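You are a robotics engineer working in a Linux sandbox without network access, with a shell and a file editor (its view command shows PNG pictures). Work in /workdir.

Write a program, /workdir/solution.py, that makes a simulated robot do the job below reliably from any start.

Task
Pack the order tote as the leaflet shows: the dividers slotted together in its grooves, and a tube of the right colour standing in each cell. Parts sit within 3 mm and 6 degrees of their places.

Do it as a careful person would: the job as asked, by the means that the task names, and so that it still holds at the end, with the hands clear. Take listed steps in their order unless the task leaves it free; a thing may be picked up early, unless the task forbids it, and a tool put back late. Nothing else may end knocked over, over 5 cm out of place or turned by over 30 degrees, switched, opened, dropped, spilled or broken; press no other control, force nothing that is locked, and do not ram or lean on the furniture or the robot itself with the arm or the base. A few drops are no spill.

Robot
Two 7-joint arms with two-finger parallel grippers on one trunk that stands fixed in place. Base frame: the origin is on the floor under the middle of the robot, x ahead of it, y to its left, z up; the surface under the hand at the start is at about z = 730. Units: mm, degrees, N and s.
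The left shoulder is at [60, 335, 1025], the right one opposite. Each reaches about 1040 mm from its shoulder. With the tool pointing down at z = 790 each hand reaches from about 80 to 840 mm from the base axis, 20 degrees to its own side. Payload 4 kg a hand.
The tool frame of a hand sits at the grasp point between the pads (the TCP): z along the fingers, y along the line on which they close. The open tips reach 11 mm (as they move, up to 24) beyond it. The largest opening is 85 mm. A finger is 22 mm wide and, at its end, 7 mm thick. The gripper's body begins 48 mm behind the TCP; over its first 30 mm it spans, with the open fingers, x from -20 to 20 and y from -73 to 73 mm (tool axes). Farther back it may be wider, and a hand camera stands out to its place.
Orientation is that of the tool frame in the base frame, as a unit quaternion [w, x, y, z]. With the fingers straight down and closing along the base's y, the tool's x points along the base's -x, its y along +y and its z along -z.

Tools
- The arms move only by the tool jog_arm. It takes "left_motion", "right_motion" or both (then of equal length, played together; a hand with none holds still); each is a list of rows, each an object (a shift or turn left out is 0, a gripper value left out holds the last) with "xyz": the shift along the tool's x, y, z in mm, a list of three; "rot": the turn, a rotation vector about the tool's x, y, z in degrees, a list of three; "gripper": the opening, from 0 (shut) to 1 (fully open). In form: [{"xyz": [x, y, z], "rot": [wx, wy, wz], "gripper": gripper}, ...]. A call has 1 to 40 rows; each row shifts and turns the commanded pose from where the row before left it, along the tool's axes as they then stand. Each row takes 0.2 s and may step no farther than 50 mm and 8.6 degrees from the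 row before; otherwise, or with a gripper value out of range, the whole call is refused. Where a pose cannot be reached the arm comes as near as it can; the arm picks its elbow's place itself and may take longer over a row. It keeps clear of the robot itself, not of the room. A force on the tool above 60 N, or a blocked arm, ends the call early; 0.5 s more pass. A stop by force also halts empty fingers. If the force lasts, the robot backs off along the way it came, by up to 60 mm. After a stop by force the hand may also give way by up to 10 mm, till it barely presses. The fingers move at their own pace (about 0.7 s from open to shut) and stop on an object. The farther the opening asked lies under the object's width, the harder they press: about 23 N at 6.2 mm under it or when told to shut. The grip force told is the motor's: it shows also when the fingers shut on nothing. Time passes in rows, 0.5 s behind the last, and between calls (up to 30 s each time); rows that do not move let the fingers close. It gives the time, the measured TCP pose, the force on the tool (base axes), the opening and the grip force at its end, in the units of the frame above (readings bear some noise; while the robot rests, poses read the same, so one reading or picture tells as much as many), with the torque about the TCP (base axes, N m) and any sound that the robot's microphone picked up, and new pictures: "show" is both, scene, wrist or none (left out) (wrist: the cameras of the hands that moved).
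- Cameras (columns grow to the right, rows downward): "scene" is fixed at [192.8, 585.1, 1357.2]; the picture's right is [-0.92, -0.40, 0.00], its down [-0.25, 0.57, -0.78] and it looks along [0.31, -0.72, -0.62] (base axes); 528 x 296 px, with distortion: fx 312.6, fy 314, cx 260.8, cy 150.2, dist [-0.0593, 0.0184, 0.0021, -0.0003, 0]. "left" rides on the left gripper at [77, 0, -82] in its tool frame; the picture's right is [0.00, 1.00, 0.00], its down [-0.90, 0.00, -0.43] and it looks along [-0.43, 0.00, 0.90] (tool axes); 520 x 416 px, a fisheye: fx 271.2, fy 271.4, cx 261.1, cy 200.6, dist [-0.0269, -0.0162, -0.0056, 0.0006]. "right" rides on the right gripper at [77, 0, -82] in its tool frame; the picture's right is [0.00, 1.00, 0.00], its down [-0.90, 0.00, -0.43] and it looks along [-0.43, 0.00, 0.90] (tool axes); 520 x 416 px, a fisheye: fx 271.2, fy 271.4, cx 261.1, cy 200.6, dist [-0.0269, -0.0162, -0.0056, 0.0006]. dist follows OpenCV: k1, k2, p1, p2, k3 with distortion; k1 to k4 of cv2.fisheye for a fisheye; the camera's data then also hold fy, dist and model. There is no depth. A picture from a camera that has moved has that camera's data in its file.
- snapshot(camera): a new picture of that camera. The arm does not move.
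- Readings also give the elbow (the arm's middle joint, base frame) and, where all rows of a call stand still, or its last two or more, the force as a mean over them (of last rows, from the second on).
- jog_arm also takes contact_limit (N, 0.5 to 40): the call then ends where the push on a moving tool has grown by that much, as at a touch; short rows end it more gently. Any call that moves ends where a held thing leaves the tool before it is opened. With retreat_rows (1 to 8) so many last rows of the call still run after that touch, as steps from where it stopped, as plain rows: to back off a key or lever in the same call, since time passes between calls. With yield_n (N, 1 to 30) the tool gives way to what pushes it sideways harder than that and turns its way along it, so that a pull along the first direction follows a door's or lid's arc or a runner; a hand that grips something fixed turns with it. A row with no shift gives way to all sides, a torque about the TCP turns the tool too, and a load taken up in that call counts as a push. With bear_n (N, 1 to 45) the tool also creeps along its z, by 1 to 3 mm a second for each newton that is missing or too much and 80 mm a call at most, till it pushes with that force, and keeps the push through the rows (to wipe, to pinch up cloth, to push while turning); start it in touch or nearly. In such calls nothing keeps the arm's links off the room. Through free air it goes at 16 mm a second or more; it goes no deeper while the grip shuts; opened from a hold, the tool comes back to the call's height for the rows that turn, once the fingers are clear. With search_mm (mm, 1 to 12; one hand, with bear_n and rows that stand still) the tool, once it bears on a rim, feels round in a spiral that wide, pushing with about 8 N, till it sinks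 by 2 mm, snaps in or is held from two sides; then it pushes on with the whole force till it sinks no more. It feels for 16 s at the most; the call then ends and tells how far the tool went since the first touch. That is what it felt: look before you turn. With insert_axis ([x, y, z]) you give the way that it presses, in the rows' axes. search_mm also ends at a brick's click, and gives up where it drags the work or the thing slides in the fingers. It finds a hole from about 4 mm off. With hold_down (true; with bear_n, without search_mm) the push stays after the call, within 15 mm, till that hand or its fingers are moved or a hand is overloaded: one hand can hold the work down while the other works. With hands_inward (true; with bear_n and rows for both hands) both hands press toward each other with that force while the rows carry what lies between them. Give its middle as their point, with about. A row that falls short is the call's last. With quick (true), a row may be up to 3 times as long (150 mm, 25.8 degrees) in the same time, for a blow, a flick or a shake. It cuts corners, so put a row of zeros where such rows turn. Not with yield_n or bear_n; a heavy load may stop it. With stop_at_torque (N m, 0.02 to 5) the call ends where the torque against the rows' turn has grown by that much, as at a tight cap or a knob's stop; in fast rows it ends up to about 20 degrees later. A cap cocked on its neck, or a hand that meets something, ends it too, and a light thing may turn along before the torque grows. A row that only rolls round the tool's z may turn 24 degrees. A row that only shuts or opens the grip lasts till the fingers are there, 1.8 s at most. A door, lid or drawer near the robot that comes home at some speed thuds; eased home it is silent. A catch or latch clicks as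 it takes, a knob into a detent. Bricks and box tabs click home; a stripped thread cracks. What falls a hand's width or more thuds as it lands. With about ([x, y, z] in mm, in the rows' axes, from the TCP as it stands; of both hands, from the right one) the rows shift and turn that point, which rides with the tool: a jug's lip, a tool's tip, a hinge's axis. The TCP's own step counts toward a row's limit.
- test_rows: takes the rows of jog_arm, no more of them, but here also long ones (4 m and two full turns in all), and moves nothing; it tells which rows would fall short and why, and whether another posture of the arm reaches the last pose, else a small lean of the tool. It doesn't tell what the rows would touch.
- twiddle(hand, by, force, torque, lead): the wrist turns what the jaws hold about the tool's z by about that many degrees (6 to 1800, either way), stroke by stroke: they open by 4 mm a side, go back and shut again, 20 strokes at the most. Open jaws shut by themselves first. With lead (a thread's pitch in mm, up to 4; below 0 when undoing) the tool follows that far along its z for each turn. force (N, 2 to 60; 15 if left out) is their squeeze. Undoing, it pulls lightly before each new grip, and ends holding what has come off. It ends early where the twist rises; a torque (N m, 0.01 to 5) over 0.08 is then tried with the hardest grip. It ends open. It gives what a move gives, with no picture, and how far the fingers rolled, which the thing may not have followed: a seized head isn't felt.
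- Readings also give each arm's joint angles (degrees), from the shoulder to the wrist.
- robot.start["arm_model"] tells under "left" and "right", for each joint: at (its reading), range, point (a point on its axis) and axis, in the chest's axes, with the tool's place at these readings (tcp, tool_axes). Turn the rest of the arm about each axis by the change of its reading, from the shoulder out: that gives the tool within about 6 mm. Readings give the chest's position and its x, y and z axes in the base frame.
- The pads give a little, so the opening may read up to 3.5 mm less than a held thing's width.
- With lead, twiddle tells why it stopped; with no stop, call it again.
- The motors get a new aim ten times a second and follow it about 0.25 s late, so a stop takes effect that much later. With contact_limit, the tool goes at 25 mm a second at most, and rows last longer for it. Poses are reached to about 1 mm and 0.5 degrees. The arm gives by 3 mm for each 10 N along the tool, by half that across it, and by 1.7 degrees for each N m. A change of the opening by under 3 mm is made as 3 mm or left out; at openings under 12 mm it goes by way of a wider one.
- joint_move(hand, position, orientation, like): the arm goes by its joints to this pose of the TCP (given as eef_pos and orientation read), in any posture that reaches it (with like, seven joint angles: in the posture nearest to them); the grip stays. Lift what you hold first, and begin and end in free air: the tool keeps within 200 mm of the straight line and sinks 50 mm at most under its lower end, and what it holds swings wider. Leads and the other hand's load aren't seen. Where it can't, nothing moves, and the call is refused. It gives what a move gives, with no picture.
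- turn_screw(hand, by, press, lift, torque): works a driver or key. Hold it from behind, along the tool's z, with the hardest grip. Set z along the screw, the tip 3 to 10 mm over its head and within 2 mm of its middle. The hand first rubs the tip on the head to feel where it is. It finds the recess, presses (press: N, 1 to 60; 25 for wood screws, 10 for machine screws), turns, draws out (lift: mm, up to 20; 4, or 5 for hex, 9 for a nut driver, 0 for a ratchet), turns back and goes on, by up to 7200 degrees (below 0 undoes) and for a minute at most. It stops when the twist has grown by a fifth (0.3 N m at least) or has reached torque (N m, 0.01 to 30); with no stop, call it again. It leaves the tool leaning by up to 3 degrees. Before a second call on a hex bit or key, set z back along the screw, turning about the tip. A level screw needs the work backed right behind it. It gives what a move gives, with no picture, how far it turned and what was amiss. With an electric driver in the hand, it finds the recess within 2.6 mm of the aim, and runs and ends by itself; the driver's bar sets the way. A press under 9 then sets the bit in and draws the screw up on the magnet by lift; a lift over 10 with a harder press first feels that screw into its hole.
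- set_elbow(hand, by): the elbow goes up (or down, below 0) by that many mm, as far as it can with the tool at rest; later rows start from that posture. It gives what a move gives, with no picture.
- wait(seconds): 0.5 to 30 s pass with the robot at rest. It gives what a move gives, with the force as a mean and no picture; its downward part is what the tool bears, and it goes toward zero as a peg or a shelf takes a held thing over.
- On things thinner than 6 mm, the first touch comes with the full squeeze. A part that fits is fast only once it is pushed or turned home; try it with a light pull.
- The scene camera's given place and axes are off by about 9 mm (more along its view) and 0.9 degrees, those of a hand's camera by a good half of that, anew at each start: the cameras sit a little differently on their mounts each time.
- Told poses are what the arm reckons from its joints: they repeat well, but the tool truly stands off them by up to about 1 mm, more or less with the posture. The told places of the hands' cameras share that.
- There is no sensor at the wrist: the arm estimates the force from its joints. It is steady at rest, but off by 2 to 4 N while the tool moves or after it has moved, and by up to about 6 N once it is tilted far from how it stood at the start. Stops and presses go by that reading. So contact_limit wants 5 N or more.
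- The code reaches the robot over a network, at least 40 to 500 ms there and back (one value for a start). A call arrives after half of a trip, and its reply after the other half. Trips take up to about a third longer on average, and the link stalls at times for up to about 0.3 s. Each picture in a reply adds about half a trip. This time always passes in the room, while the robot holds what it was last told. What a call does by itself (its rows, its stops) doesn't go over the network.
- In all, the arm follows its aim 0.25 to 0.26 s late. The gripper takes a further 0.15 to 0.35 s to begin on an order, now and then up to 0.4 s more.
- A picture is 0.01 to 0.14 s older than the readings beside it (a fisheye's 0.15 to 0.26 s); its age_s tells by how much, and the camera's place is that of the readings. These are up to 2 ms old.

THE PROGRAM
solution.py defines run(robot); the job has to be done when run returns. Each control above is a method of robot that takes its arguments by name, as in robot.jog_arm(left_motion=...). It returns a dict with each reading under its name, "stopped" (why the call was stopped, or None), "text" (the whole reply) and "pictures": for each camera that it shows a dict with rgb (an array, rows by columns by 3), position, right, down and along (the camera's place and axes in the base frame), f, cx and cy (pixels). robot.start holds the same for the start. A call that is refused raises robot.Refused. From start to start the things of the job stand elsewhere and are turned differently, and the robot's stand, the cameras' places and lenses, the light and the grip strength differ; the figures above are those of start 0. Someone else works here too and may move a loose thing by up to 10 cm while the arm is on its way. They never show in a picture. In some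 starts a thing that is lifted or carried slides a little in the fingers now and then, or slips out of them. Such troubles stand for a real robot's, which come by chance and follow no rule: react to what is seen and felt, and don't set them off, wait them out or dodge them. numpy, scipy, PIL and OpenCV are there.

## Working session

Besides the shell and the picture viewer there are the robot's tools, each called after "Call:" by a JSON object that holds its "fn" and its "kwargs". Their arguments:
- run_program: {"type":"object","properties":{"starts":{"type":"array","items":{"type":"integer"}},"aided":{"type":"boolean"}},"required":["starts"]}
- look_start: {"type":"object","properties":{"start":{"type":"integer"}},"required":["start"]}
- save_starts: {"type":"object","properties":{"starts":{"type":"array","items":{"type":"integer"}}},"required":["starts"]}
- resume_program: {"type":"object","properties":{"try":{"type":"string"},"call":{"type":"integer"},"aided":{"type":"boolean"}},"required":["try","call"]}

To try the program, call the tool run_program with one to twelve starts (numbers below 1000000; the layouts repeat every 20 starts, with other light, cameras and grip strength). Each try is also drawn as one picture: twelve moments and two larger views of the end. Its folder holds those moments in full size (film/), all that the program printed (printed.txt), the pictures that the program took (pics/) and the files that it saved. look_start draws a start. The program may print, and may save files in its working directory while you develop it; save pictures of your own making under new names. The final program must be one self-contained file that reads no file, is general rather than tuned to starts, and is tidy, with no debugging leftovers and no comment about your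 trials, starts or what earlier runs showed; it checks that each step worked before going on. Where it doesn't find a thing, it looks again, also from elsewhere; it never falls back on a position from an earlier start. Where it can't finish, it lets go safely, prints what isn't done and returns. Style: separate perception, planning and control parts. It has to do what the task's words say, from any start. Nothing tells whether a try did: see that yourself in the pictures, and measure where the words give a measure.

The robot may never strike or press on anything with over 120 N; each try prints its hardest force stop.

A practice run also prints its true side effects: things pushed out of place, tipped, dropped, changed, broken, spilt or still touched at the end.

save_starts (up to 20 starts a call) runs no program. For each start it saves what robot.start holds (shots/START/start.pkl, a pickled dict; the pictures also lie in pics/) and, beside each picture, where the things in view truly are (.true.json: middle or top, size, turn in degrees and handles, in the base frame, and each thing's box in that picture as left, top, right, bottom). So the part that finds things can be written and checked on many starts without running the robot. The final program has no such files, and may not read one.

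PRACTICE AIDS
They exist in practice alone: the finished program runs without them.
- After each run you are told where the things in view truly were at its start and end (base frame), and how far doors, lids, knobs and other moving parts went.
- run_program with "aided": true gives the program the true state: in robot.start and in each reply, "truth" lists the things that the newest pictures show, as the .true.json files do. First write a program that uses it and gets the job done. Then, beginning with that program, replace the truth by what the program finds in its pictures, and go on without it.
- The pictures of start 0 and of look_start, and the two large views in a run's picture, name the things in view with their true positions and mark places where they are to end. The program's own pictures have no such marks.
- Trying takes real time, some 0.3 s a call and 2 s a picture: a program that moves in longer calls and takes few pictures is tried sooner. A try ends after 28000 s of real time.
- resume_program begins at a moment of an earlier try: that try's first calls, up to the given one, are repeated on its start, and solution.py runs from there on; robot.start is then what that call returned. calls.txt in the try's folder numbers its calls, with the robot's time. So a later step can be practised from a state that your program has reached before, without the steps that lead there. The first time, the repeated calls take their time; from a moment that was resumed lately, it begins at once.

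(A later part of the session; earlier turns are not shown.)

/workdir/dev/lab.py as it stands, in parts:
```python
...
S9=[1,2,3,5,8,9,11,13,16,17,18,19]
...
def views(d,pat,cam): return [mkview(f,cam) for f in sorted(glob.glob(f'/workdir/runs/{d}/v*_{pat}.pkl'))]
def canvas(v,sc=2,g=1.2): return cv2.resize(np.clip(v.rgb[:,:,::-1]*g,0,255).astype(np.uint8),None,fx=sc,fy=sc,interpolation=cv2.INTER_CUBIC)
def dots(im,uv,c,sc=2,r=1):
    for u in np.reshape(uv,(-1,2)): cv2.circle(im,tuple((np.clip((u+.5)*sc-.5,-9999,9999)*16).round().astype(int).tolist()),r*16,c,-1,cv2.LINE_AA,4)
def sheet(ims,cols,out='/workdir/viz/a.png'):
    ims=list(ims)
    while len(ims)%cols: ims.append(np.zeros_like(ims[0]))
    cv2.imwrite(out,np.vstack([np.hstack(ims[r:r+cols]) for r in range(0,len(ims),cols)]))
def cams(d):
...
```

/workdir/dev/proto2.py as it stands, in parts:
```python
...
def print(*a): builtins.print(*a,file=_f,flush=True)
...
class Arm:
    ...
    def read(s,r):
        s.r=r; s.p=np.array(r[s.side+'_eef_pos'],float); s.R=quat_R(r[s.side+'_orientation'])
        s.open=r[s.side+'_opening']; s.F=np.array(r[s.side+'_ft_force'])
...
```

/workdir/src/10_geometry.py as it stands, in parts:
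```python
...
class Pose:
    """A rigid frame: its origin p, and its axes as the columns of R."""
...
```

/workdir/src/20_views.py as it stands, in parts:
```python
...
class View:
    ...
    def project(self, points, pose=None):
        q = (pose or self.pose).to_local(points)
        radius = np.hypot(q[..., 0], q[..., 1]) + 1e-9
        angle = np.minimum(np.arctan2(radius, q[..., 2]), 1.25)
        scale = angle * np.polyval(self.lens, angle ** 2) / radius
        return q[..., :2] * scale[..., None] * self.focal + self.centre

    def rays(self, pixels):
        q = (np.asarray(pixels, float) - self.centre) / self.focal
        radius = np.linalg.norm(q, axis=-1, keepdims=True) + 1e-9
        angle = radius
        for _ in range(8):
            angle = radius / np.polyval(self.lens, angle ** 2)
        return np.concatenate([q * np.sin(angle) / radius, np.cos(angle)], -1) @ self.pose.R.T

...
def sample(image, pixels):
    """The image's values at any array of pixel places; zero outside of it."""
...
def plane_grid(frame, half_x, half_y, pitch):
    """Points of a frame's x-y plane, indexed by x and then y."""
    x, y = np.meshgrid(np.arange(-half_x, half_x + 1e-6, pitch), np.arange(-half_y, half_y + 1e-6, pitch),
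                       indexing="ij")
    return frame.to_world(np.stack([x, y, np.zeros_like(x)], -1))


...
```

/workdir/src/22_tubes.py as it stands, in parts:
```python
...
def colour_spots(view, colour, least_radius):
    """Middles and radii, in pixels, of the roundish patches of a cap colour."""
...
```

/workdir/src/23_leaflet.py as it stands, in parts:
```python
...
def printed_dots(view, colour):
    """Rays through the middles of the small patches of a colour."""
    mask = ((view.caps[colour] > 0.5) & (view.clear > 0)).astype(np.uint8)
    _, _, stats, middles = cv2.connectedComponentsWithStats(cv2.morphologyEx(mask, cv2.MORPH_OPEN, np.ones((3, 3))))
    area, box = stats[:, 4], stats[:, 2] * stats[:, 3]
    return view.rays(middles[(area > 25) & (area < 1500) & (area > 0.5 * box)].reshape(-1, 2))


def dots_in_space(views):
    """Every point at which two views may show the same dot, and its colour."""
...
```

```bash
cd /workdir; cat src/21_tote.py src/22_tubes.py src/23_leaflet.py src/40_arm.py
```

```text
# ----------------------------------------------------------------------------------------------
# Perception: the tote, and the cameras' calibration on it
# ----------------------------------------------------------------------------------------------

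RIM_COLOUR = np.array([0.89, 1.0, 1.0])


def rim_edges(view, tote):
    """The rim's inner and outer edges. The tote's frame lies in the middle of its rim."""
    eye, parts = tote.to_local(view.pose.p), []
    for axis, side in itertools.product((0, 1), (-1.0, 1.0)):
        out, along = side * np.eye(3)[axis], np.eye(3)[1 - axis] * (TOTE_INNER[1 - axis] - 4)
        inner, outer = out * TOTE_INNER[axis], out * TOTE_OUTER[axis]
        parts.append(Edges.line(inner - along, inner + along, out, BRIGHT))
        wall_in_sight = (eye - outer) @ out / eye[2]
        if not -0.02 < wall_in_sight < 0.1:
            parts.append(Edges.line(outer - along, outer + along, -out, BRIGHT if wall_in_sight > 0 else BLUISH))
    return Edges.join(parts)


def search_tote(view, middle, span, yaws):
    """The best place for the rim within span of a point: a bluish band with darker inside and warmer outside."""
    pitch, best = 2.0, (-np.inf, None)
    for yaw in yaws:
        frame = Pose(middle, turn(yaw * UP))
        pixels = view.project(plane_grid(frame, span + 100, span + 100, pitch))
        colours, clear = sample(view.rgb, pixels), sample(view.clear, pixels)
        light = colours @ BRIGHT + 10
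        blue, light, sides = colours @ BLUISH / light, np.log(light), []
        for axis, side in itertools.product((0, 1), (-1, 1)):
            def band(image, beyond):
                distance = (TOTE_INNER[axis] + TOTE_OUTER[axis]) / 2 + beyond
                return np.roll(image, -side * int(round(distance / pitch)), axis)

            def excess(image, beyond, full):
                return np.clip((band(image, 0) - band(image, beyond)) / full, 0, 1) * band(clear, beyond)

            merit = excess(light, -6, 0.3) + np.maximum(excess(blue, 6, 0.25), excess(light, 6, 0.3))
            merit *= np.clip(band(blue, 0) * 8 + 2, 0, 1) * band(clear, 0) / 2
            sides.append(ndimage.uniform_filter1d(merit, int(2 * TOTE_INNER[1 - axis] / pitch), 1 - axis))
        border = int(100 / pitch)
        merit = (np.sqrt(np.maximum(sides, 0)).mean(0) ** 2)[border:-border, border:-border]
        i, j = np.unravel_index(merit.argmax(), merit.shape)
        if merit[i, j] > best[0]:
            best = merit[i, j], Pose(frame.to_world([i * pitch - span, j * pitch - span, 0]), frame.R)
    return best[1], best[0]


def find_tote(view, middle, span, yaws, freedom=SLIDE):
    """The tote near a point, or None."""
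    tote, merit = search_tote(view, middle, span, yaws)
    tote, support = fit_pose([view], rim_edges, tote, freedom, (7, 5, 3, 2.5))
    return tote if merit > 0.3 and support > 0.5 else None


def calibrate(camera, views, tote):
    """Finds the camera's true mount and the tote from views of it. Gives the tote, or None if they disagree."""
    yaws = heading(tote.R[:, 0]) + np.array([-3.0, 0.0, 3.0])
    seen = [(view, find_tote(view, tote.p, 30, yaws, SLIDE_AND_RISE)) for view in views]
    views = [view for view, pose in seen if pose]
    matches = [match_edges(view, pose, rim_edges(view, pose), 2.5) for view, pose in seen if pose]
    if len(views) < 4:
        return None

    def unpack(x):
        return nudged(tote, x[:4] @ SLIDE_AND_RISE), nudged(CAMERA, x[4:])

    def misfit(x):
        pose, mount = unpack(x)
        return np.concatenate([m.misfit(pose, m.view.tool @ mount) for m in matches] + [x[4:7] / 5, x[7:] / 0.6])

    x = least_squares(misfit, np.zeros(10), loss="soft_l1").x
    for _ in range(2):
        x = least_squares(misfit, x, loss="cauchy", f_scale=0.7).x
        pose, camera.mount = unpack(x)
        for view in views:
            view.refresh()
        matches = [match_edges(view, pose, rim_edges(view, pose), 2.5) for view in views]
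    agreeing = sum(np.count_nonzero(np.abs(m.misfit(pose)) < 1.2) > 0.5 * m.sought for m in matches)
    if agreeing < 4:
        return None
    band = np.vstack([Edges.line([x, -75, 0], [x, 75, 0], UP, UP).points for x in (-64.6, 64.6)])
    colours = np.vstack([sample(view.raw, view.project(pose.to_world(band))) + 1 for view in views])
    camera.gain = (RIM_COLOUR / np.median(colours / colours[:, 1:2], 0)).astype(np.float32)
    for view in views:
        view.refresh()
    return pose


# ----------------------------------------------------------------------------------------------
# Perception: tubes
# ----------------------------------------------------------------------------------------------

CAP_MIX = {"red": [0.7, -0.8, 0.0], "blue": [-0.5, -0.2, 0.7], "green": [-0.6, 1.0, -0.6], "yellow": [0.0, 0.7, -0.8]}
CAP_AXES = np.array([turn(tilt * level(around)) @ UP
                     for tilt, count in ((0, 1), (22, 6), (45, 10), (68, 14), (90, 20), (115, 12), (145, 8))
                     for around in np.arange(count) * 360 / count])


@dataclass(eq=False)
class Part:
    """A tube or a divider.

    A tube's kind is its colour; its frame lies in the middle of the cap's top, z away from the body.
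    A divider's frame lies in the middle of the edge that belongs on top, x along it, z away from the plate.
    """

    kind: str
    pose: Pose
    merit: float = 1.0

    @property
    def is_tube(self):
        return self.kind in CAP_MIX

    @property
    def height(self):
        return TUBE_LENGTH if self.is_tube else DIVIDER_HEIGHT

    @property
    def middle(self):
        return self.pose.to_world([0, 0, -self.height / 2])

    @property
    def tilt(self):
        return angle_between(self.pose.R[:, 2], UP)

    def at(self, pose):
        return Part(self.kind, pose, self.merit)


def frame_along(axis):
    return turn(unit(np.cross(UP, axis) + [1e-9, 0, 0]) * angle_between(UP, axis))


def cap_outline(colour):
    """The outline function of a cap: its silhouette, and where it meets the body."""
    mix = np.array(CAP_MIX[colour])

    def outline(view, pose):
        eye = pose.to_local(view.pose.p)
        facing = np.degrees(np.arccos(min(1.0, CAP_RADIUS / (np.hypot(*eye[:2]) + 1e-9))))
        angles = np.arange(-175.0, 180.0, 10.0)
        out = np.array([level(heading(eye) + angle) for angle in angles])
        near = np.abs(angles) < facing

        def arc(keep, z, toward, mix):
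            return Edges(out * CAP_RADIUS + z * UP, np.cross(UP, out), toward + 0 * out, mix + 0 * out).where(keep)

        parts = [arc(~near, 0, -out, mix) if eye[2] > 0 else arc(near, 0, -UP, mix), arc(near, -CAP_LENGTH, UP, mix)]
        if pose.R[2, 2] > 0.8 and np.hypot(*eye[:2]) > 0.3 * eye[2] + CAP_RADIUS:
            parts.append(arc(near & (np.abs(angles) < 60), 0, -out, BRIGHT))
        if np.hypot(*eye[:2]) > 0.6 * abs(eye[2]):
            for side in (level(heading(eye) - facing), level(heading(eye) + facing)):
                parts.append(Edges.line(side * CAP_RADIUS - 3 * UP, side * CAP_RADIUS - (CAP_LENGTH - 3) * UP,
                                        -side, mix, 3.0))
        return Edges.join(parts)

    return outline


def cap_merit(views, colour, tops, axes):
    """For many places of a cap: how well its outline fits the colour, and in how many views."""
    angles = np.radians(np.arange(-77, 78, 22))[:, None, None]
    merits = []
    for view in views:
        back = unit(view.pose.p - tops)
        across = unit(np.cross(axes, back) + 1e-6 * view.pose.R[:, 0])
        near, upward = np.cos(angles) * np.cross(across, axes), np.cos(angles) * np.cross(back, across)
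        across = np.sin(angles) * across
        end_in_sight = np.sign((back * axes).sum(1, keepdims=True))
        edge = tops + np.vstack([CAP_RADIUS * (across - end_in_sight * near),
                                 CAP_RADIUS * (across + near) - CAP_LENGTH * axes])
        out = np.vstack([across + upward, across - upward])
        inner, outer = view.project(edge - 2.5 * out), view.project(edge + 2.5 * out)
        clear = sample(view.clear, inner) * sample(view.clear, outer)
        step = sample(view.caps[colour], inner) * (1 - 0.7 * sample(view.caps[colour], outer))
        merits.append(np.where(clear.mean(0) > 0.7, (step * clear).sum(0) / (clear.sum(0) + 1e-6), np.nan))
    count = np.isfinite(merits).sum(0)
    spare = np.where(count > 2, np.nan_to_num(merits, nan=1.0).min(0), 0)
    return (np.nansum(merits, 0) - 0.7 * spare) / np.maximum(count - 0.7 * (count > 2), 1), count


def colour_spots(view, colour, least_radius):
    """Middles and radii, in pixels, of the roundish patches of a cap colour."""
    mask = ((view.caps[colour] > 0.5) & (view.clear > 0)).astype(np.uint8)
    depth = cv2.GaussianBlur(cv2.distanceTransform(mask, cv2.DIST_L2, 5), (0, 0), max(1.0, least_radius / 3))
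    size = 2 * int(least_radius) + 1
    v, u = np.nonzero((depth >= cv2.dilate(depth, np.ones((size, size), np.uint8))) & (depth > least_radius))
    return np.column_stack([u, v]).astype(float), depth[v, u]


def label_merit(views, pose):
    """How much the stretch beyond a cap looks like a printed label: colourless, and both light and dark."""
    merits = []
    for view in views:
        facing = heading(pose.to_local(view.pose.p))
        points = pose.to_world([CAP_RADIUS * level(facing + angle) - (CAP_LENGTH + depth) * UP
                                for angle in range(-45, 46, 6) for depth in range(2, 16, 2)])
        colours = sample(view.rgb, view.project(points[view.sees(points)]))
        if len(colours) > 60:
            light = colours @ BRIGHT
            plain = ramp(np.hypot(*chroma(colours)), 0.1, 0.06).mean()
            merits.append(plain * (0.3 + ramp(np.percentile(light, 85) - np.percentile(light, 15), 10, 70)))
    return np.mean(merits) if merits else 0.0


def refit_tube(views, tube, freedom=ANY_MOVE):
    pose, support = fit_pose(views, cap_outline(tube.kind), tube.pose, freedom, (5, 3, 2.5))
    return Part(tube.kind, pose, support)


def tube_on_ray(views, colour, view, pixel, floors):
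    """The tube whose cap shows at a pixel, or None. One that stands is taken to stand on one of the floors."""
    ray, tops = view.rays(pixel), np.array(floors) + TUBE_LENGTH

    def best(heights, axes):
        centres = view.pose.p + ray * ((heights - view.pose.p[2]) / ray[2])[:, None]
        centres, axes = np.repeat(centres, len(axes), 0), np.tile(axes, (len(heights), 1))
        places = centres + axes * CAP_LENGTH / 2
        merit, count = cap_merit(views, colour, places, axes)
        k = np.argmax(merit * (count >= min(2, len(views))) * ((places - TUBE_LENGTH * axes)[:, 2] > min(floors) - 8))
        return Part(colour, Pose(places[k], frame_along(axes[k])), merit[k])

    def stood(place):
        return refit_tube(views, Part(colour, Pose(place).at_height(tops[np.abs(tops - place[2]).argmin()])), SHIFT)

    guess = best(tops - CAP_LENGTH / 2, UP[None])
    fits = [stood(guess.pose.p)] if guess.merit > 0.4 else []
    if len(views) > 1 and not (fits and fits[0].merit > 0.85):
        guess = best(np.arange(min(floors) + 10, max(floors) + 125, 4.0), CAP_AXES)
        if guess.merit > 0.45:
            free = refit_tube(views, guess)
            flipped = refit_tube(views, free.at(free.pose @ Pose(-CAP_LENGTH * UP, turn([180, 0, 0]))))
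            free = max(free, flipped, key=lambda way: way.merit + 0.3 * label_merit(views, way.pose)
                       - (way.pose.to_world(-TUBE_LENGTH * UP)[2] < min(floors) - 8))
            on_floor = free.tilt < 8 and np.abs(tops - free.pose.p[2]).min() < 3.5
            fits.append(stood(free.pose.p) if on_floor else Part(colour, free.pose, free.merit - 0.08))
    tube = max(fits, key=lambda fit: fit.merit, default=None)
    if tube and tube.merit > 0.5 and cap_merit(views, colour, tube.pose.p[None], tube.pose.R[None, :, 2])[0] > 0.5:
        return tube
    return None


def find_tubes(views, floors, wanted, colours=CAP_MIX):
    """All tubes that the views show at places that wanted(point) accepts."""
    tubes = []
    for colour in colours:
        spots = [(radius, view, pixel) for view in views for pixel, radius in zip(*colour_spots(view, colour, 4))]
        for radius, view, pixel in sorted(spots, key=lambda spot: -spot[0]):
            ray = view.rays(pixel)
            if ray[2] > -0.5 or not any(wanted(view.on_plane(pixel, (min(floors) + z) * UP)) for z in (20, 80)):
                continue
            caps = [tube.pose.to_world([0, 0, -CAP_LENGTH / 2]) for tube in tubes if tube.kind == colour]
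            if any(np.linalg.norm(np.cross(cap - view.pose.p, ray)) < TUBE_RADIUS + 2 for cap in caps):
                continue
            tube = tube_on_ray(views, colour, view, pixel, floors)
            if tube and wanted(tube.pose.p):
                tubes.append(tube)
    kept = []
    for tube in sorted(tubes, key=lambda tube: -tube.merit):
        if all(np.linalg.norm(tube.pose.p - other.pose.p) > 1.5 * TUBE_RADIUS for other in kept):
            kept.append(tube)
    return kept


# ----------------------------------------------------------------------------------------------
# Perception: the leaflet
# ----------------------------------------------------------------------------------------------


@dataclass
class Leaflet:
    """The colours of its plan by row (far to near) and column (left to right), and the room that its stand takes."""

    rows: list
    frame: Pose
    half_size: np.ndarray


def printed_dots(view, colour):
    """Rays through the middles of the small patches of a colour."""
    mask = ((view.caps[colour] > 0.5) & (view.clear > 0)).astype(np.uint8)
    _, _, stats, middles = cv2.connectedComponentsWithStats(cv2.morphologyEx(mask, cv2.MORPH_OPEN, np.ones((3, 3))))
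    area, box = stats[:, 4], stats[:, 2] * stats[:, 3]
    return view.rays(middles[(area > 25) & (area < 1500) & (area > 0.5 * box)].reshape(-1, 2))


def dots_in_space(views):
    """Every point at which two views may show the same dot, and its colour."""
    points, colours = [np.zeros((0, 3))], []
    for colour in CAP_MIX:
        rays = [printed_dots(view, colour) for view in views]
        for (first, a), (second, b) in itertools.combinations(zip(views, rays), 2):
            base, a, b = second.pose.p - first.pose.p, a[:, None], b[None]
            normal = np.cross(a, b)
            square = (normal ** 2).sum(-1) + 1e-9
            reach = (np.cross(base, b) * normal).sum(-1) / square
            meet = (np.abs(normal @ base) < 2.5 * np.sqrt(square)) & (square > 0.04) & (reach > 120) & (reach < 600)
            points.append((first.pose.p + reach[..., None] * a)[meet])
            colours += [colour] * len(points[-1])
    return np.vstack(points), np.array(colours)


def find_plan(points):
    """Indices of twelve points that form a small square lattice of three level rows of four, the top row first."""
    tree, best = cKDTree(points), (0.15, None)
    for i, j in tree.query_pairs(100.0):
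        if np.cross(points[i], points[j])[2] > 0:
            i, j = j, i
        step = (points[j] - points[i]) / 3
        pitch = np.linalg.norm(step)
        if pitch < 12 or abs(step[2]) > 0.08 * pitch:
            continue
        drops = (points - points[i]) / 2
        square = (np.abs(np.linalg.norm(drops, axis=1) - pitch) < 0.1 * pitch) & (np.abs(drops @ step) < 0.1 * pitch ** 2)
        for drop in drops[square & (drops[:, 2] < -0.3 * pitch)]:
            misses, members = tree.query([points[i] + row * drop + column * step
                                          for row in range(3) for column in range(4)])
            if misses.max() / pitch < best[0]:
                best = misses.max() / pitch, members
    return best[1]


def read_leaflet(views, table_z):
    """Reads the leaflet's picture from above, or gives None."""
    points, colours = dots_in_space(views)
    members = find_plan(points) if len(points) >= 12 else None
    if members is None:
        return None
    dots = points[members].reshape(3, 4, 3)
    right = unit((dots[:, -1] - dots[:, 0]).sum(0) * [1, 1, 0])
    normal = unit(np.cross(right, (dots[0] - dots[-1]).sum(0)))
    sheet = Pose(dots.mean((0, 1)), np.column_stack([right, np.cross(normal, right), normal]))
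    sheet = sheet.moved(sheet.R[:, 1] * (table_z - sheet.p[2]) / sheet.R[2, 1])
    across = np.arange(-500.0, 500.0, 2.0)
    strip = sheet.to_world(np.stack(np.broadcast_arrays(across[:, None], np.arange(10.0, 130.0, 4.0), 0.0), -1))
    whiteness = []
    for view in views:
        colours_seen = sample(view.rgb, view.project(strip))
        white = (np.hypot(*chroma(colours_seen)) < 0.055) & (colours_seen @ BRIGHT > 90)
        whiteness.append(np.where(view.sees(strip).mean(1) > 0.5, white.mean(1), 1.0))
    runs, _ = ndimage.label(ndimage.uniform_filter1d(np.min(whiteness, 0), 5) > 0.2)
    width = across[runs == runs[len(across) // 2]]
    half_size = np.array([np.ptp(width) / 2, 160.0, 70.0])
    return Leaflet(colours[members].reshape(3, 4).tolist(),
                   Pose(sheet.to_world([width.mean(), 145.0, -70.0]), sheet.R), half_size)


# ----------------------------------------------------------------------------------------------
# Control: one arm
# ----------------------------------------------------------------------------------------------


class Setback(Exception):
    """A step did not work; it may be tried again after a fresh look."""


class Slipped(Setback):
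    """The held part left the fingers."""


class Arm:
    """Moves one hand through poses in the base frame and keeps its latest readings."""

    ROW_ANGLE = 8.0
    ROWS_PER_CALL = 40
    REST_POSTURE = [0, 20, 0, 90, 0, 70, 90]

    def __init__(self, robot, side):
        self.robot, self.side = robot, side
        self.sign = 1.0 if side == "left" else -1.0
        self.camera = HandCamera()
        self.loaded = False
        self._read(robot.start)
        self.aim = self.pose

    def _read(self, reply):
        w, x, y, z = reply[self.side + "_orientation"]
        self.pose = Pose(reply[self.side + "_eef_pos"], Rotation.from_quat([x, y, z, w]).as_matrix())
        self.opening = float(reply[self.side + "_opening"])
        self.force = np.array(reply[self.side + "_ft_force"], float)

    def _rows(self, start, end, step):
        """Rows along a straight line, with the wrist turning the way that keeps off its stop."""
        (yaw0, lean0), (yaw1, lean1) = yaw_and_lean(start.R), yaw_and_lean(end.R)
        sweep = wrap(yaw1 - yaw0)
        if abs(sweep) > 20:
            sweep = wrist_yaw(self.sign, end.p, yaw1) - wrist_yaw(self.sign, start.p, yaw0)
        angle = abs(sweep) + np.linalg.norm(lean1 - lean0)
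        count = int(np.ceil(max(np.linalg.norm(end.p - start.p) / step, angle / self.ROW_ANGLE, 0.5)))
        rows, last = [], start
        for s in np.arange(1, count + 1) / count:
            pose = tool_pose(start.p + s * (end.p - start.p), yaw0 + s * sweep, lean0 + s * (lean1 - lean0))
            rows.append({"xyz": last.to_local(pose.p).tolist(), "rot": turn_vector(last.R.T @ pose.R).tolist()})
            last = pose
        return rows

    def _jog(self, rows, **options):
        """Plays rows; gives the last reply. Raises if the load is lost or the arm is stopped hard."""
        while rows:
            part, rows = rows[:self.ROWS_PER_CALL], rows[self.ROWS_PER_CALL:]
            given = {k: v for k, v in options.items() if k != "show" or not rows}
            reply = self.robot.jog_arm(**{self.side + "_motion": part}, **given)
            self._read(reply)
            stop = reply["stopped"] or ""
            if stop:
                self.aim = self.pose
            if "left the tool" in stop or (self.loaded and self.opening < 0.8):
                self.loaded, self.aim = False, self.pose
                raise Slipped("the part slipped out of the %s hand" % self.side)
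            if stop and "as much as was asked" not in stop:
                raise Setback("the %s arm was stopped: %s" % (self.side, stop))
            if stop:
                break
        return reply

    def move(self, *path, step=40.0, opening=None, look=False):
        """Goes through free air by these poses. With look, gives a view from the last one."""
        for _ in range(4):
            rows, last = [], self.aim
            for pose in path:
                rows += self._rows(last, pose, step) + [{"xyz": [0, 0, 0]}]
                last = pose
            if opening is not None:
                rows[0]["gripper"] = opening / FULL_OPENING
            self.aim = last
            reply = self._jog(rows + [{"xyz": [0, 0, 0]}] * look, **({"show": "wrist"} if look else {}))
            distance, angle = self.pose.gap_to(last)
            if distance < 1.5 and angle < 0.8:
                break
            self._jog([{"xyz": [0, 0, 0]}] * 2)
            self.aim, path = self.pose, [last]
        else:
            if distance > 4 or angle > 2:
                raise Setback("the %s hand cannot reach %s" % (self.side, last.p.round()))
        return View(reply["pictures"][self.side], self.pose.p, self.opening, self.camera) if look else None

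    def feel(self, pose, force, step=5.0):
        """Goes slowly toward a pose. True if the tool met that much force on the way."""
        rows, self.aim = self._rows(self.aim, pose, step), pose
        return bool(self._jog(rows, contact_limit=force)["stopped"])

    def grip(self, opening):
        self.loaded = False
        self._jog([{"gripper": opening / FULL_OPENING}])

    def can_follow(self, *path):
        rows, last = [], self.aim
        for pose in path:
            rows += self._rows(last, pose, 45.0)
            last = pose
        return self.robot.test_rows(**{self.side + "_motion": rows})

    def swing_to(self, pose, like=None):
        """Goes by the joints, high above the work, into the rest posture or one near it."""
        x, y, z, w = Rotation.from_matrix(pose.R).as_quat()
        self._read(self.robot.joint_move(hand=self.side, position=pose.p.tolist(), orientation=[w, x, y, z],
                                         like=self.REST_POSTURE if like is None else like))
        self.aim = self.pose
```

```bash
cd /workdir; cat dev/lab.py dev/harness.py dev/stub.py dev/survey.py dev/build.sh dev/truth.py; cat /tmp/t.py
```

```text
import glob,pickle,sys,time,os,re
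sys.path.insert(0,"/workdir/dev")
exec(''.join(open(f).read() for f in sorted(glob.glob('/workdir/src/*.py'))))
np.set_printoptions(suppress=True,precision=2,linewidth=200)
S9=[1,2,3,5,8,9,11,13,16,17,18,19]
def load(f): return pickle.load(open(f,'rb'))
def mkview(f,cam):
    p=load(f); v=View(p,p['tcp'],p['open'],cam); v.name=os.path.basename(f)[:-4]; v.truth=p.get('truth'); return v
def views(d,pat,cam): return [mkview(f,cam) for f in sorted(glob.glob(f'/workdir/runs/{d}/v*_{pat}.pkl'))]
def canvas(v,sc=2,g=1.2): return cv2.resize(np.clip(v.rgb[:,:,::-1]*g,0,255).astype(np.uint8),None,fx=sc,fy=sc,interpolation=cv2.INTER_CUBIC)
def dots(im,uv,c,sc=2,r=1):
    for u in np.reshape(uv,(-1,2)): cv2.circle(im,tuple((np.clip((u+.5)*sc-.5,-9999,9999)*16).round().astype(int).tolist()),r*16,c,-1,cv2.LINE_AA,4)
def sheet(ims,cols,out='/workdir/viz/a.png'):
    ims=list(ims)
    while len(ims)%cols: ims.append(np.zeros_like(ims[0]))
    cv2.imwrite(out,np.vstack([np.hstack(ims[r:r+cols]) for r in range(0,len(ims),cols)]))
def cams(d):
    f=f'/workdir/runs/{d}/cal.pk'
    if not os.path.exists(f):
        out={}; T=None
        for side in 'rl':
            c=HandCamera(); vs=views(d,side+'_cal*',c)+views(d,side+'_over',c)[:1]+views(d,side+'_leaf',c)+views(d,side+'_first',c)
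            if not vs: continue
            T=T or search_tote(vs[0],np.r_[vs[0].pose.p[:2],793.],200,[-4,0,4])[0]
            t=calibrate(c,vs,T); out[side]=(c.mount.p,c.mount.R,c.gain,t.p,t.R)
        pickle.dump(out,open(f,'wb'))
    r={}
    for side,(p,R,g,tp,tR) in load(f).items():
        c=HandCamera(); c.mount=Pose(p,R); c.gain=g; c.tote=Pose(tp,tR); r[side]=c
    return r


# ======================= dev harness =======================
import pickle, builtins, time, traceback
np.set_printoptions(suppress=True, precision=1, linewidth=200)
_log = open('log.txt', 'w')
def log(*a): builtins.print(*a, file=_log, flush=True)
class Spy:
    def __init__(s, robot):
        s.robot = robot; s.start = robot.start; s.Refused = robot.Refused; s.n = 0; s.tag = ''; s.truth = robot.start.get('truth') or []; s.last = robot.start
    def __getattr__(s, name):
        def call(**k):
            r = getattr(s.robot, name)(**k); s.n += 1
            if name == 'test_rows':
                log('  #%d test_rows' % s.n, r['text'][:300].replace('\n', ' | ')); return r
            s.last = r; s.truth = r.get('truth') or s.truth
            side = k.get('hand') or ('left' if 'left_motion' in k else 'right')
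            q = r[side + '_orientation']; yl = yaw_and_lean(Rotation.from_quat([*q[1:], q[0]]).as_matrix())
            log('  #%d %s%s t%.0f' % (s.n, side[0], '' if name == 'jog_arm' else ' ' + name, r['t']), np.array(r[side + '_eef_pos']), 'y%.0f' % yl[0], yl[1].round() if np.abs(yl[1]).max() > 1 else '',
                'o%.1f' % r[side + '_opening'], 'F', np.array(r[side + '_ft_force']).round(), 'J', np.array(r[side + '_joint angles']).round().astype(int), 'PIC ' + s.tag if r.get('pictures') else '', ('STOP ' + r['stopped'][10:90]) if r['stopped'] else '')
            for cam, pic in (r.get('pictures') or {}).items():
                d = dict(pic); d.update(side=cam, tag=s.tag, truth=r.get('truth'))
                if cam != 'scene': d.update(tcp=np.array(r[cam + '_eef_pos']), open=r[cam + '_opening'])
                pickle.dump(d, open('v%03d_%s%s.pkl' % (s.n, cam[0], '_' + s.tag if s.tag else ''), 'wb'))
            return r
        return call
class HandCamera: pass
class View:
    def __init__(s,*a): pass
def wrist_yaw(sign, point, yaw):
    middle = heading(point - np.array([60.0, 335.0 * sign, 0.0])) + 180.0 * sign
    return middle + wrap(yaw - middle)
def sight(point, yaw, distance, lean=(0.0, 0.0, 0.0)):
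    R = tool_pose(point, yaw, lean).R
    return Pose(point - R @ (CAMERA.p + distance * unit([-0.14, 0.0, 1.0])), R)
def run(robot):
    robot = Spy(robot); L, A = Arm(robot, 'left'), Arm(robot, 'right')
    dv = [t for t in robot.truth if 'divider' in t['name']]; K = np.mean([t['centre'] for t in dv], 0); T = np.r_[K[:2] + [35, 250], 791]
    L.swing_to(tool_pose([400, 380, 1030], 90)); A.swing_to(tool_pose([400, -300, 1030], -90))
    def look(arm, pose, tag):
        robot.tag = tag
        try: arm.move(pose, step=45, opening=85, look=True)
        except Setback as e: log('SETBACK', e)
    look(A, tool_pose([450, 0, 1030], -90), 'first')
    for arm in (A, L):
        s = arm.sign
        for yaw, d, lean in ((90, 230, (0, 0, 0)), (270, 240, (0, 0, 0)), (180, 210, (20, 0, 0)), (180, 210, (-20, 0, 0)), (45, 230, (0, -20, 0))):
            look(arm, sight(T, s * yaw, d, lean), 'cal')
        for dy in (-110 * s, 20 * s):
            look(arm, tool_pose([T[0] + 20, T[1] + dy - 30, 1000], s * 10, (0, -25, 0)), 'leaf') if arm is A else None
        for k in range(4):
            look(arm, tool_pose([T[0] + (40 if k % 2 else -90), T[1] + s * (120 + 110 * k), 1020], s * 90), 'over')
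        if arm is A:
            for lean in ((0, 0, 0), (0, 22, 0), (22, 0, 0), (0, -22, 0), (-22, 0, 0)):
                look(arm, sight(K + [0, 0, 24], -90, 190, lean), 'rack')
        arm.move(tool_pose([400, 350 * s, 1030], s * 90))
#!/bin/bash
# usage: build.sh [harness files...]  (none -> final program)
cd /workdir
if [ $# -eq 0 ]; then cat src/*.py > solution.py; else cat src/*.py dev/harness.py "$@" > solution.py; fi
python3 -m py_compile solution.py && wc -l solution.py
import json,pickle
def truth(s):
    th={}
    for c in ('scene','right','left'):
        for t in json.load(open(f'/workdir/shots/{s}/pics/000_{c}.true.json'))['things']:
            th[(t['name'],tuple(t['centre']))]=t
    return list(th.values())
def start(s): return pickle.load(open(f'/workdir/shots/{s}/start.pkl','rb'))
if __name__=='__main__':
  for s in range(20):
    st=start(s)
    print('---',s,st['left_eef_pos'],st['right_eef_pos'],st['pictures']['scene']['position'], st['chest position'], st['pictures']['left']['f'],st['pictures']['right']['f'])
    out={}
    for t in sorted(truth(s),key=lambda t:(t['name'],t['centre'])):
        out.setdefault((t['name'],tuple(t['size'])),[]).append(tuple(int(v) for v in t['centre'])+((int(t['yaw']),) if 'div' in t['name'] else ()))
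    for k,v in out.items(): print('  ',k[0][:9],k[1],*v)
exec(open('/workdir/dev/lab.py').read())
ims=[]
for s in S9:
    d=f'009_start{s}'; c=cams(d)['r']; vs=views(d,'r_leaf',c); t0=time.time()
    L=read_leaflet(vs,730)
    if L is None: print(s,'NONE',len(dots_in_space(vs)[0])); ims.append(canvas(vs[-1],1)); continue
    print(s,' '.join(''.join(k[0] for k in r) for r in L.rows),'%.2fs'%(time.time()-t0),L.half_size[0]*2,'lean %.1f'%angle_between(L.frame.R[:,1],UP),'turn %.1f'%heading(L.frame.R[:,0]),[(L.frame.to_world([k*L.half_size[0],-145,70])-c.tote.p)[:2].round() for k in (-1,1)])
    v=vs[0]; im=canvas(v,1,1); h=L.half_size
    for a,b in (((-1,-1),(1,-1)),((-1,-1),(-1,1)),((1,-1),(1,1)),((-1,1),(1,1))): dots(im,v.project(L.frame.to_world(np.linspace([*a,1],[*b,1],40)*[h[0],145,70])),(0,0,255),1)
    ims.append(im)
sheet(ims,4)
```

```bash
cd /workdir; cp /tmp/t.py dev/t_leaf.py; cat > /tmp/u.py <<'E'
exec(open('/workdir/dev/lab.py').read())
ims=[]
for s in S9[:4]:
    d=f'009_start{s}'; c=cams(d)['r']; vs=views(d,'r_leaf',c)
    print(s,[ (v.pose.p.round()) for v in vs])
    pts,col=dots_in_space(vs)
    print(len(pts))
    for v in vs:
        im=canvas(v,1,1)
        for colour in CAP_MIX:
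            r=printed_dots(v,colour)
            if len(r): dots(im,v.project(v.pose.p+r*100),(255,0,255),1,2)
        dots(im,v.project(pts),(0,0,0),1,1) if len(pts) else 0
        ims.append(im)
sheet(ims,4)
E
rm -f viz/a.png; python3 /tmp/u.py
```

```text
1 [array([ 363.,   71., 1041.]), array([ 361.,   71., 1041.]), array([ 361.,  -59., 1041.])]
56
2 [array([ 404.,  121., 1045.]), array([ 404.,   -9., 1046.])]
44
3 [array([ 362.,   69., 1037.]), array([ 361.,  -62., 1037.])]
38
5 [array([ 364.,   64., 1038.]), array([ 364.,  -66., 1038.])]
39
```

View /workdir/viz/a.png

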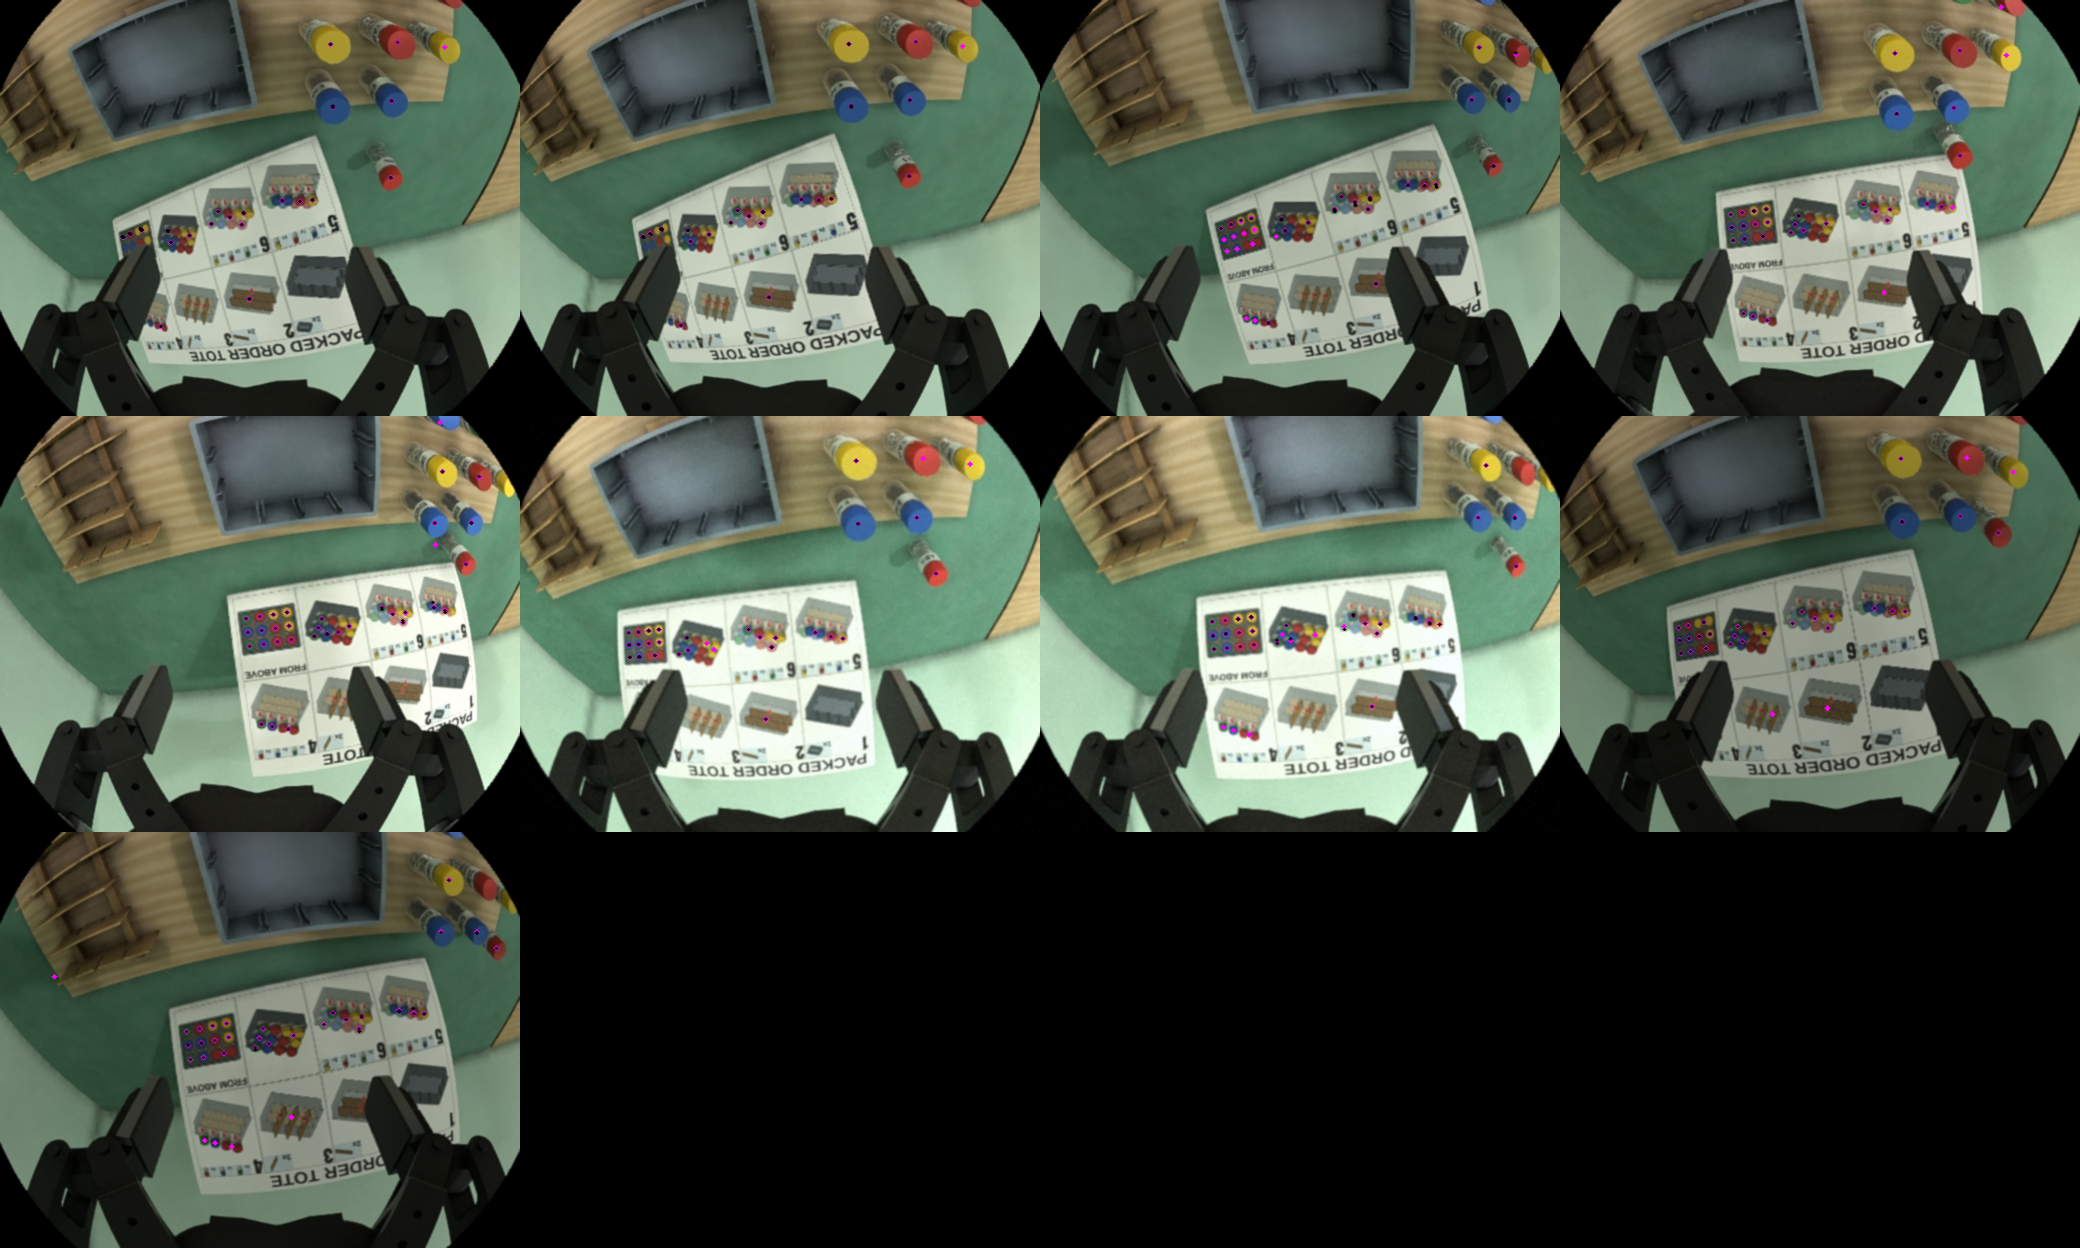

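```bash
cd /workdir; cat > /tmp/u.py <<'E'
exec(open('/workdir/dev/lab.py').read())
ims=[]
for s in S9:
    d=f'009_start{s}'; c=cams(d)['r']; vs=views(d,'r_leaf',c)
    v=vs[-1]
    # dark panel
    r=printed_dots(v,'blue'); uv=v.project(v.pose.p+r*100); uv=uv[(uv[:,1]>150)]; u=uv[uv[:,0].argmin()].astype(int)
    x0=max(0,u[0]-25); y0=u[1]-45
    crop=lambda a:cv2.resize(a[y0:y0+80,x0:x0+100],None,fx=2.5,fy=2.5,interpolation=cv2.INTER_NEAREST)
    m=np.zeros(v.rgb.shape,np.uint8)
    for k,col in (('red',(0,0,255)),('green',(0,255,0)),('blue',(255,0,0)),('yellow',(0,255,255))): m[v.caps[k]>0.5]=col
    ims+=[crop(canvas(v,1,1.3)),crop(m)]
sheet(ims,6)
E
rm -f viz/a.png; python3 /tmp/u.py
```

```text
(no output)
```

View /workdir/viz/a.png

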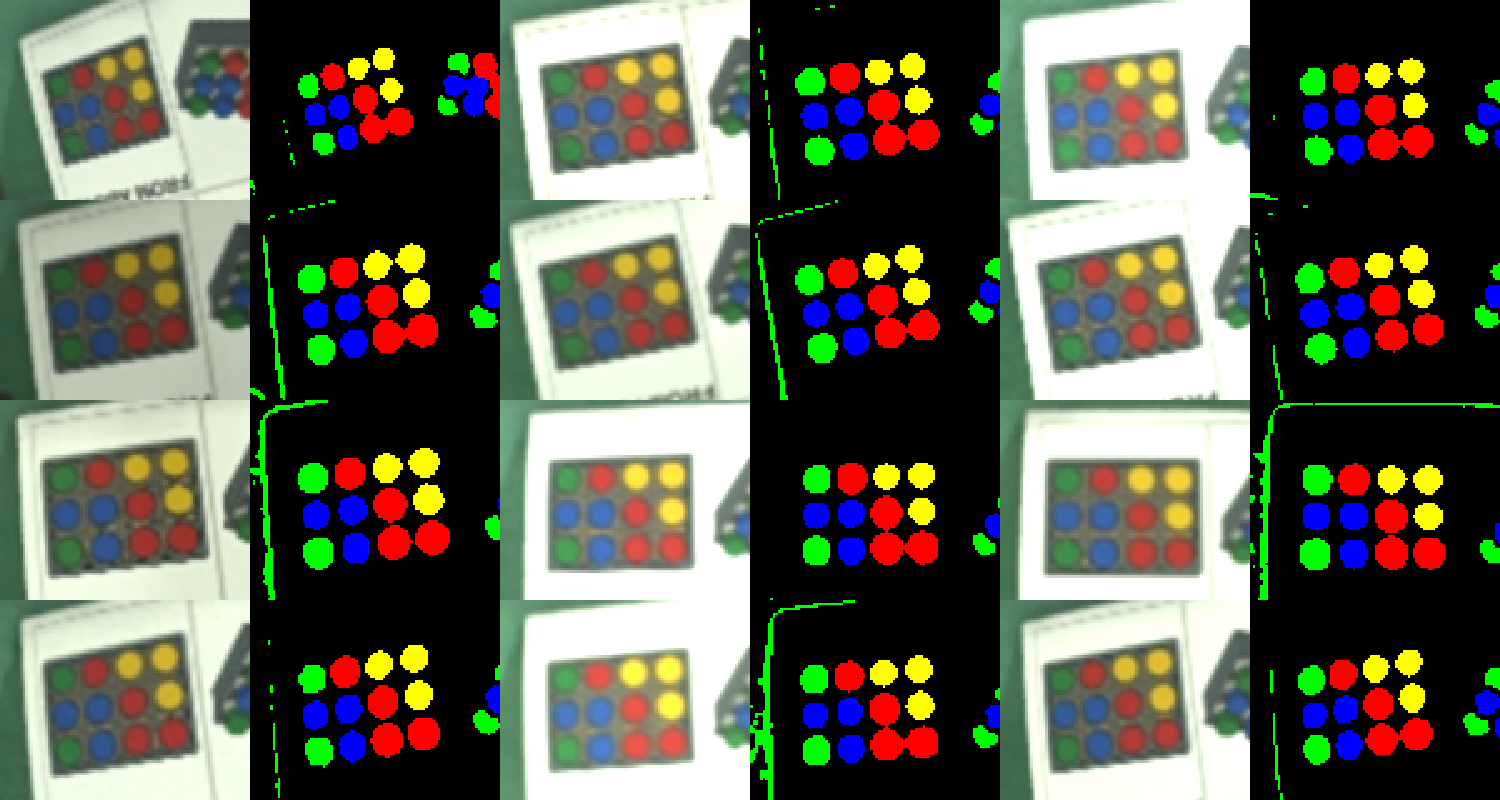

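```bash
cd /workdir; python3 - <<'E'
import re
p='src/23_leaflet.py'; s=open(p).read()
a=s.index('def printed_dots'); b=s.index('def dots_in_space')
s=s[:a]+'''def printed_dots(view, colour):
    """Rays through the middles of the small round patches of a colour."""
    pixels, radii = colour_spots(view, colour, 2.2)
    pixels, radii = pixels[radii < 14], radii[radii < 14]
    disc = plane_grid(Pose([0, 0, 0]), 1.3, 1.3, 0.26).reshape(-1, 3)[:, :2]
    offsets = disc[np.hypot(*disc.T) < 1.35] * (radii[:, None, None] + 1)
    for _ in range(3):
        weights = sample(view.caps[colour], pixels[:, None] + offsets)[..., None]
        pixels = pixels + (weights * offsets).sum(1) / (weights.sum(1) + 1e-6)
    return view.rays(pixels)


'''+s[b:]
open(p,'w').write(s)
E
rm -f viz/a.png; python3 dev/t_leaf.py
```

```text
1 NONE 84
2 NONE 60
3 NONE 54
5 NONE 61
8 NONE 111
9 rrbg yrbb yyrg 0.02s 422.0 lean 29.6 turn -88.0 [array([198., 305.]), array([ 213., -117.])]
11 NONE 66
13 NONE 88
16 NONE 37
17 NONE 68
18 NONE 50
19 NONE 65
```

```bash
cd /workdir; cat > /tmp/u.py <<'E'
exec(open('/workdir/dev/lab.py').read())
for s in (2,9,18):
    d=f'009_start{s}'; c=cams(d)['r']; vs=views(d,'r_leaf',c)
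    pts,col=dots_in_space(vs)
    o=np.argsort(pts[:,1])
    print(s)
    for k in o[:22]: print(col[k],pts[k])
E
python3 /tmp/u.py
```

```text
2
blue [802.69 -81.66 740.66]
green [725.47 -69.68 772.16]
blue [736.31 -69.6  791.07]
green [746.55 -69.13 810.58]
green [806.91 -66.98 917.79]
blue [810.45 -51.21 922.19]
blue [736.11 -47.78 791.38]
red [725.28 -47.61 772.49]
blue [746.58 -47.41 810.22]
blue [688.7  -42.26 827.36]
red [811.47 -33.72 927.18]
yellow [786.7  -29.55 719.96]
red [804.08 -27.61 770.27]
yellow [725.25 -26.24 772.35]
yellow [725.22 -26.24 772.38]
red [736.12 -26.19 791.84]
red [746.92 -24.97 808.81]
red [814.41 -19.77 931.33]
red [701.75  -5.71 839.84]
yellow [679.84  -5.41 810.79]
yellow [679.87  -5.41 810.77]
red [744.01  -5.25 811.43]
9
blue [ 751.6  -123.44  742.96]
blue [ 687.75 -113.32  792.01]
green [ 676.64 -113.31  773.59]
green [ 698.13 -112.67  810.72]
green [ 759.16 -109.56  917.6 ]
green [ 759.09 -109.55  917.62]
blue [760.98 -93.21 922.74]
red [676.71 -91.97 772.96]
blue [687.04 -91.44 792.03]
blue [698.07 -91.16 810.66]
blue [641.52 -87.32 827.07]
red [763.53 -76.31 927.46]
yellow [735.19 -71.94 722.07]
red [757.87 -70.63 768.1 ]
yellow [675.71 -70.41 773.01]
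red [686.92 -70.19 791.94]
red [697.5  -69.37 809.81]
red [765.61 -62.13 931.67]
yellow [632.23 -51.02 809.93]
red [651.52 -50.36 841.2 ]
yellow [675.03 -49.18 773.23]
yellow [685.4  -48.64 791.63]
18
green [ 679.79 -322.54  808.66]
blue [ 668.85 -321.43  789.86]
green [ 657.79 -320.28  771.08]
blue [ 681.64 -300.71  809.2 ]
blue [ 670.6  -299.27  790.7 ]
red [ 660.58 -298.18  771.52]
red [ 686.15 -279.03  807.  ]
blue [ 628.71 -278.37  827.83]
red [ 673.66 -278.24  790.64]
yellow [ 665.58 -277.88  769.29]
red [ 683.82 -258.07  811.29]
yellow [ 675.19 -256.56  791.21]
yellow [ 662.94 -254.77  774.56]
red [ 647.87 -246.02  838.8 ]
yellow [ 627.02 -242.25  809.16]
green [ 690.21 -222.48  809.26]
blue [ 687.69 -214.18  798.41]
green [ 680.93 -205.62  788.88]
blue [ 694.1  -204.49  811.43]
yellow [ 469.53 -201.96  927.51]
blue [ 689.52 -199.63  807.11]
yellow [ 466.   -193.65  933.29]
```

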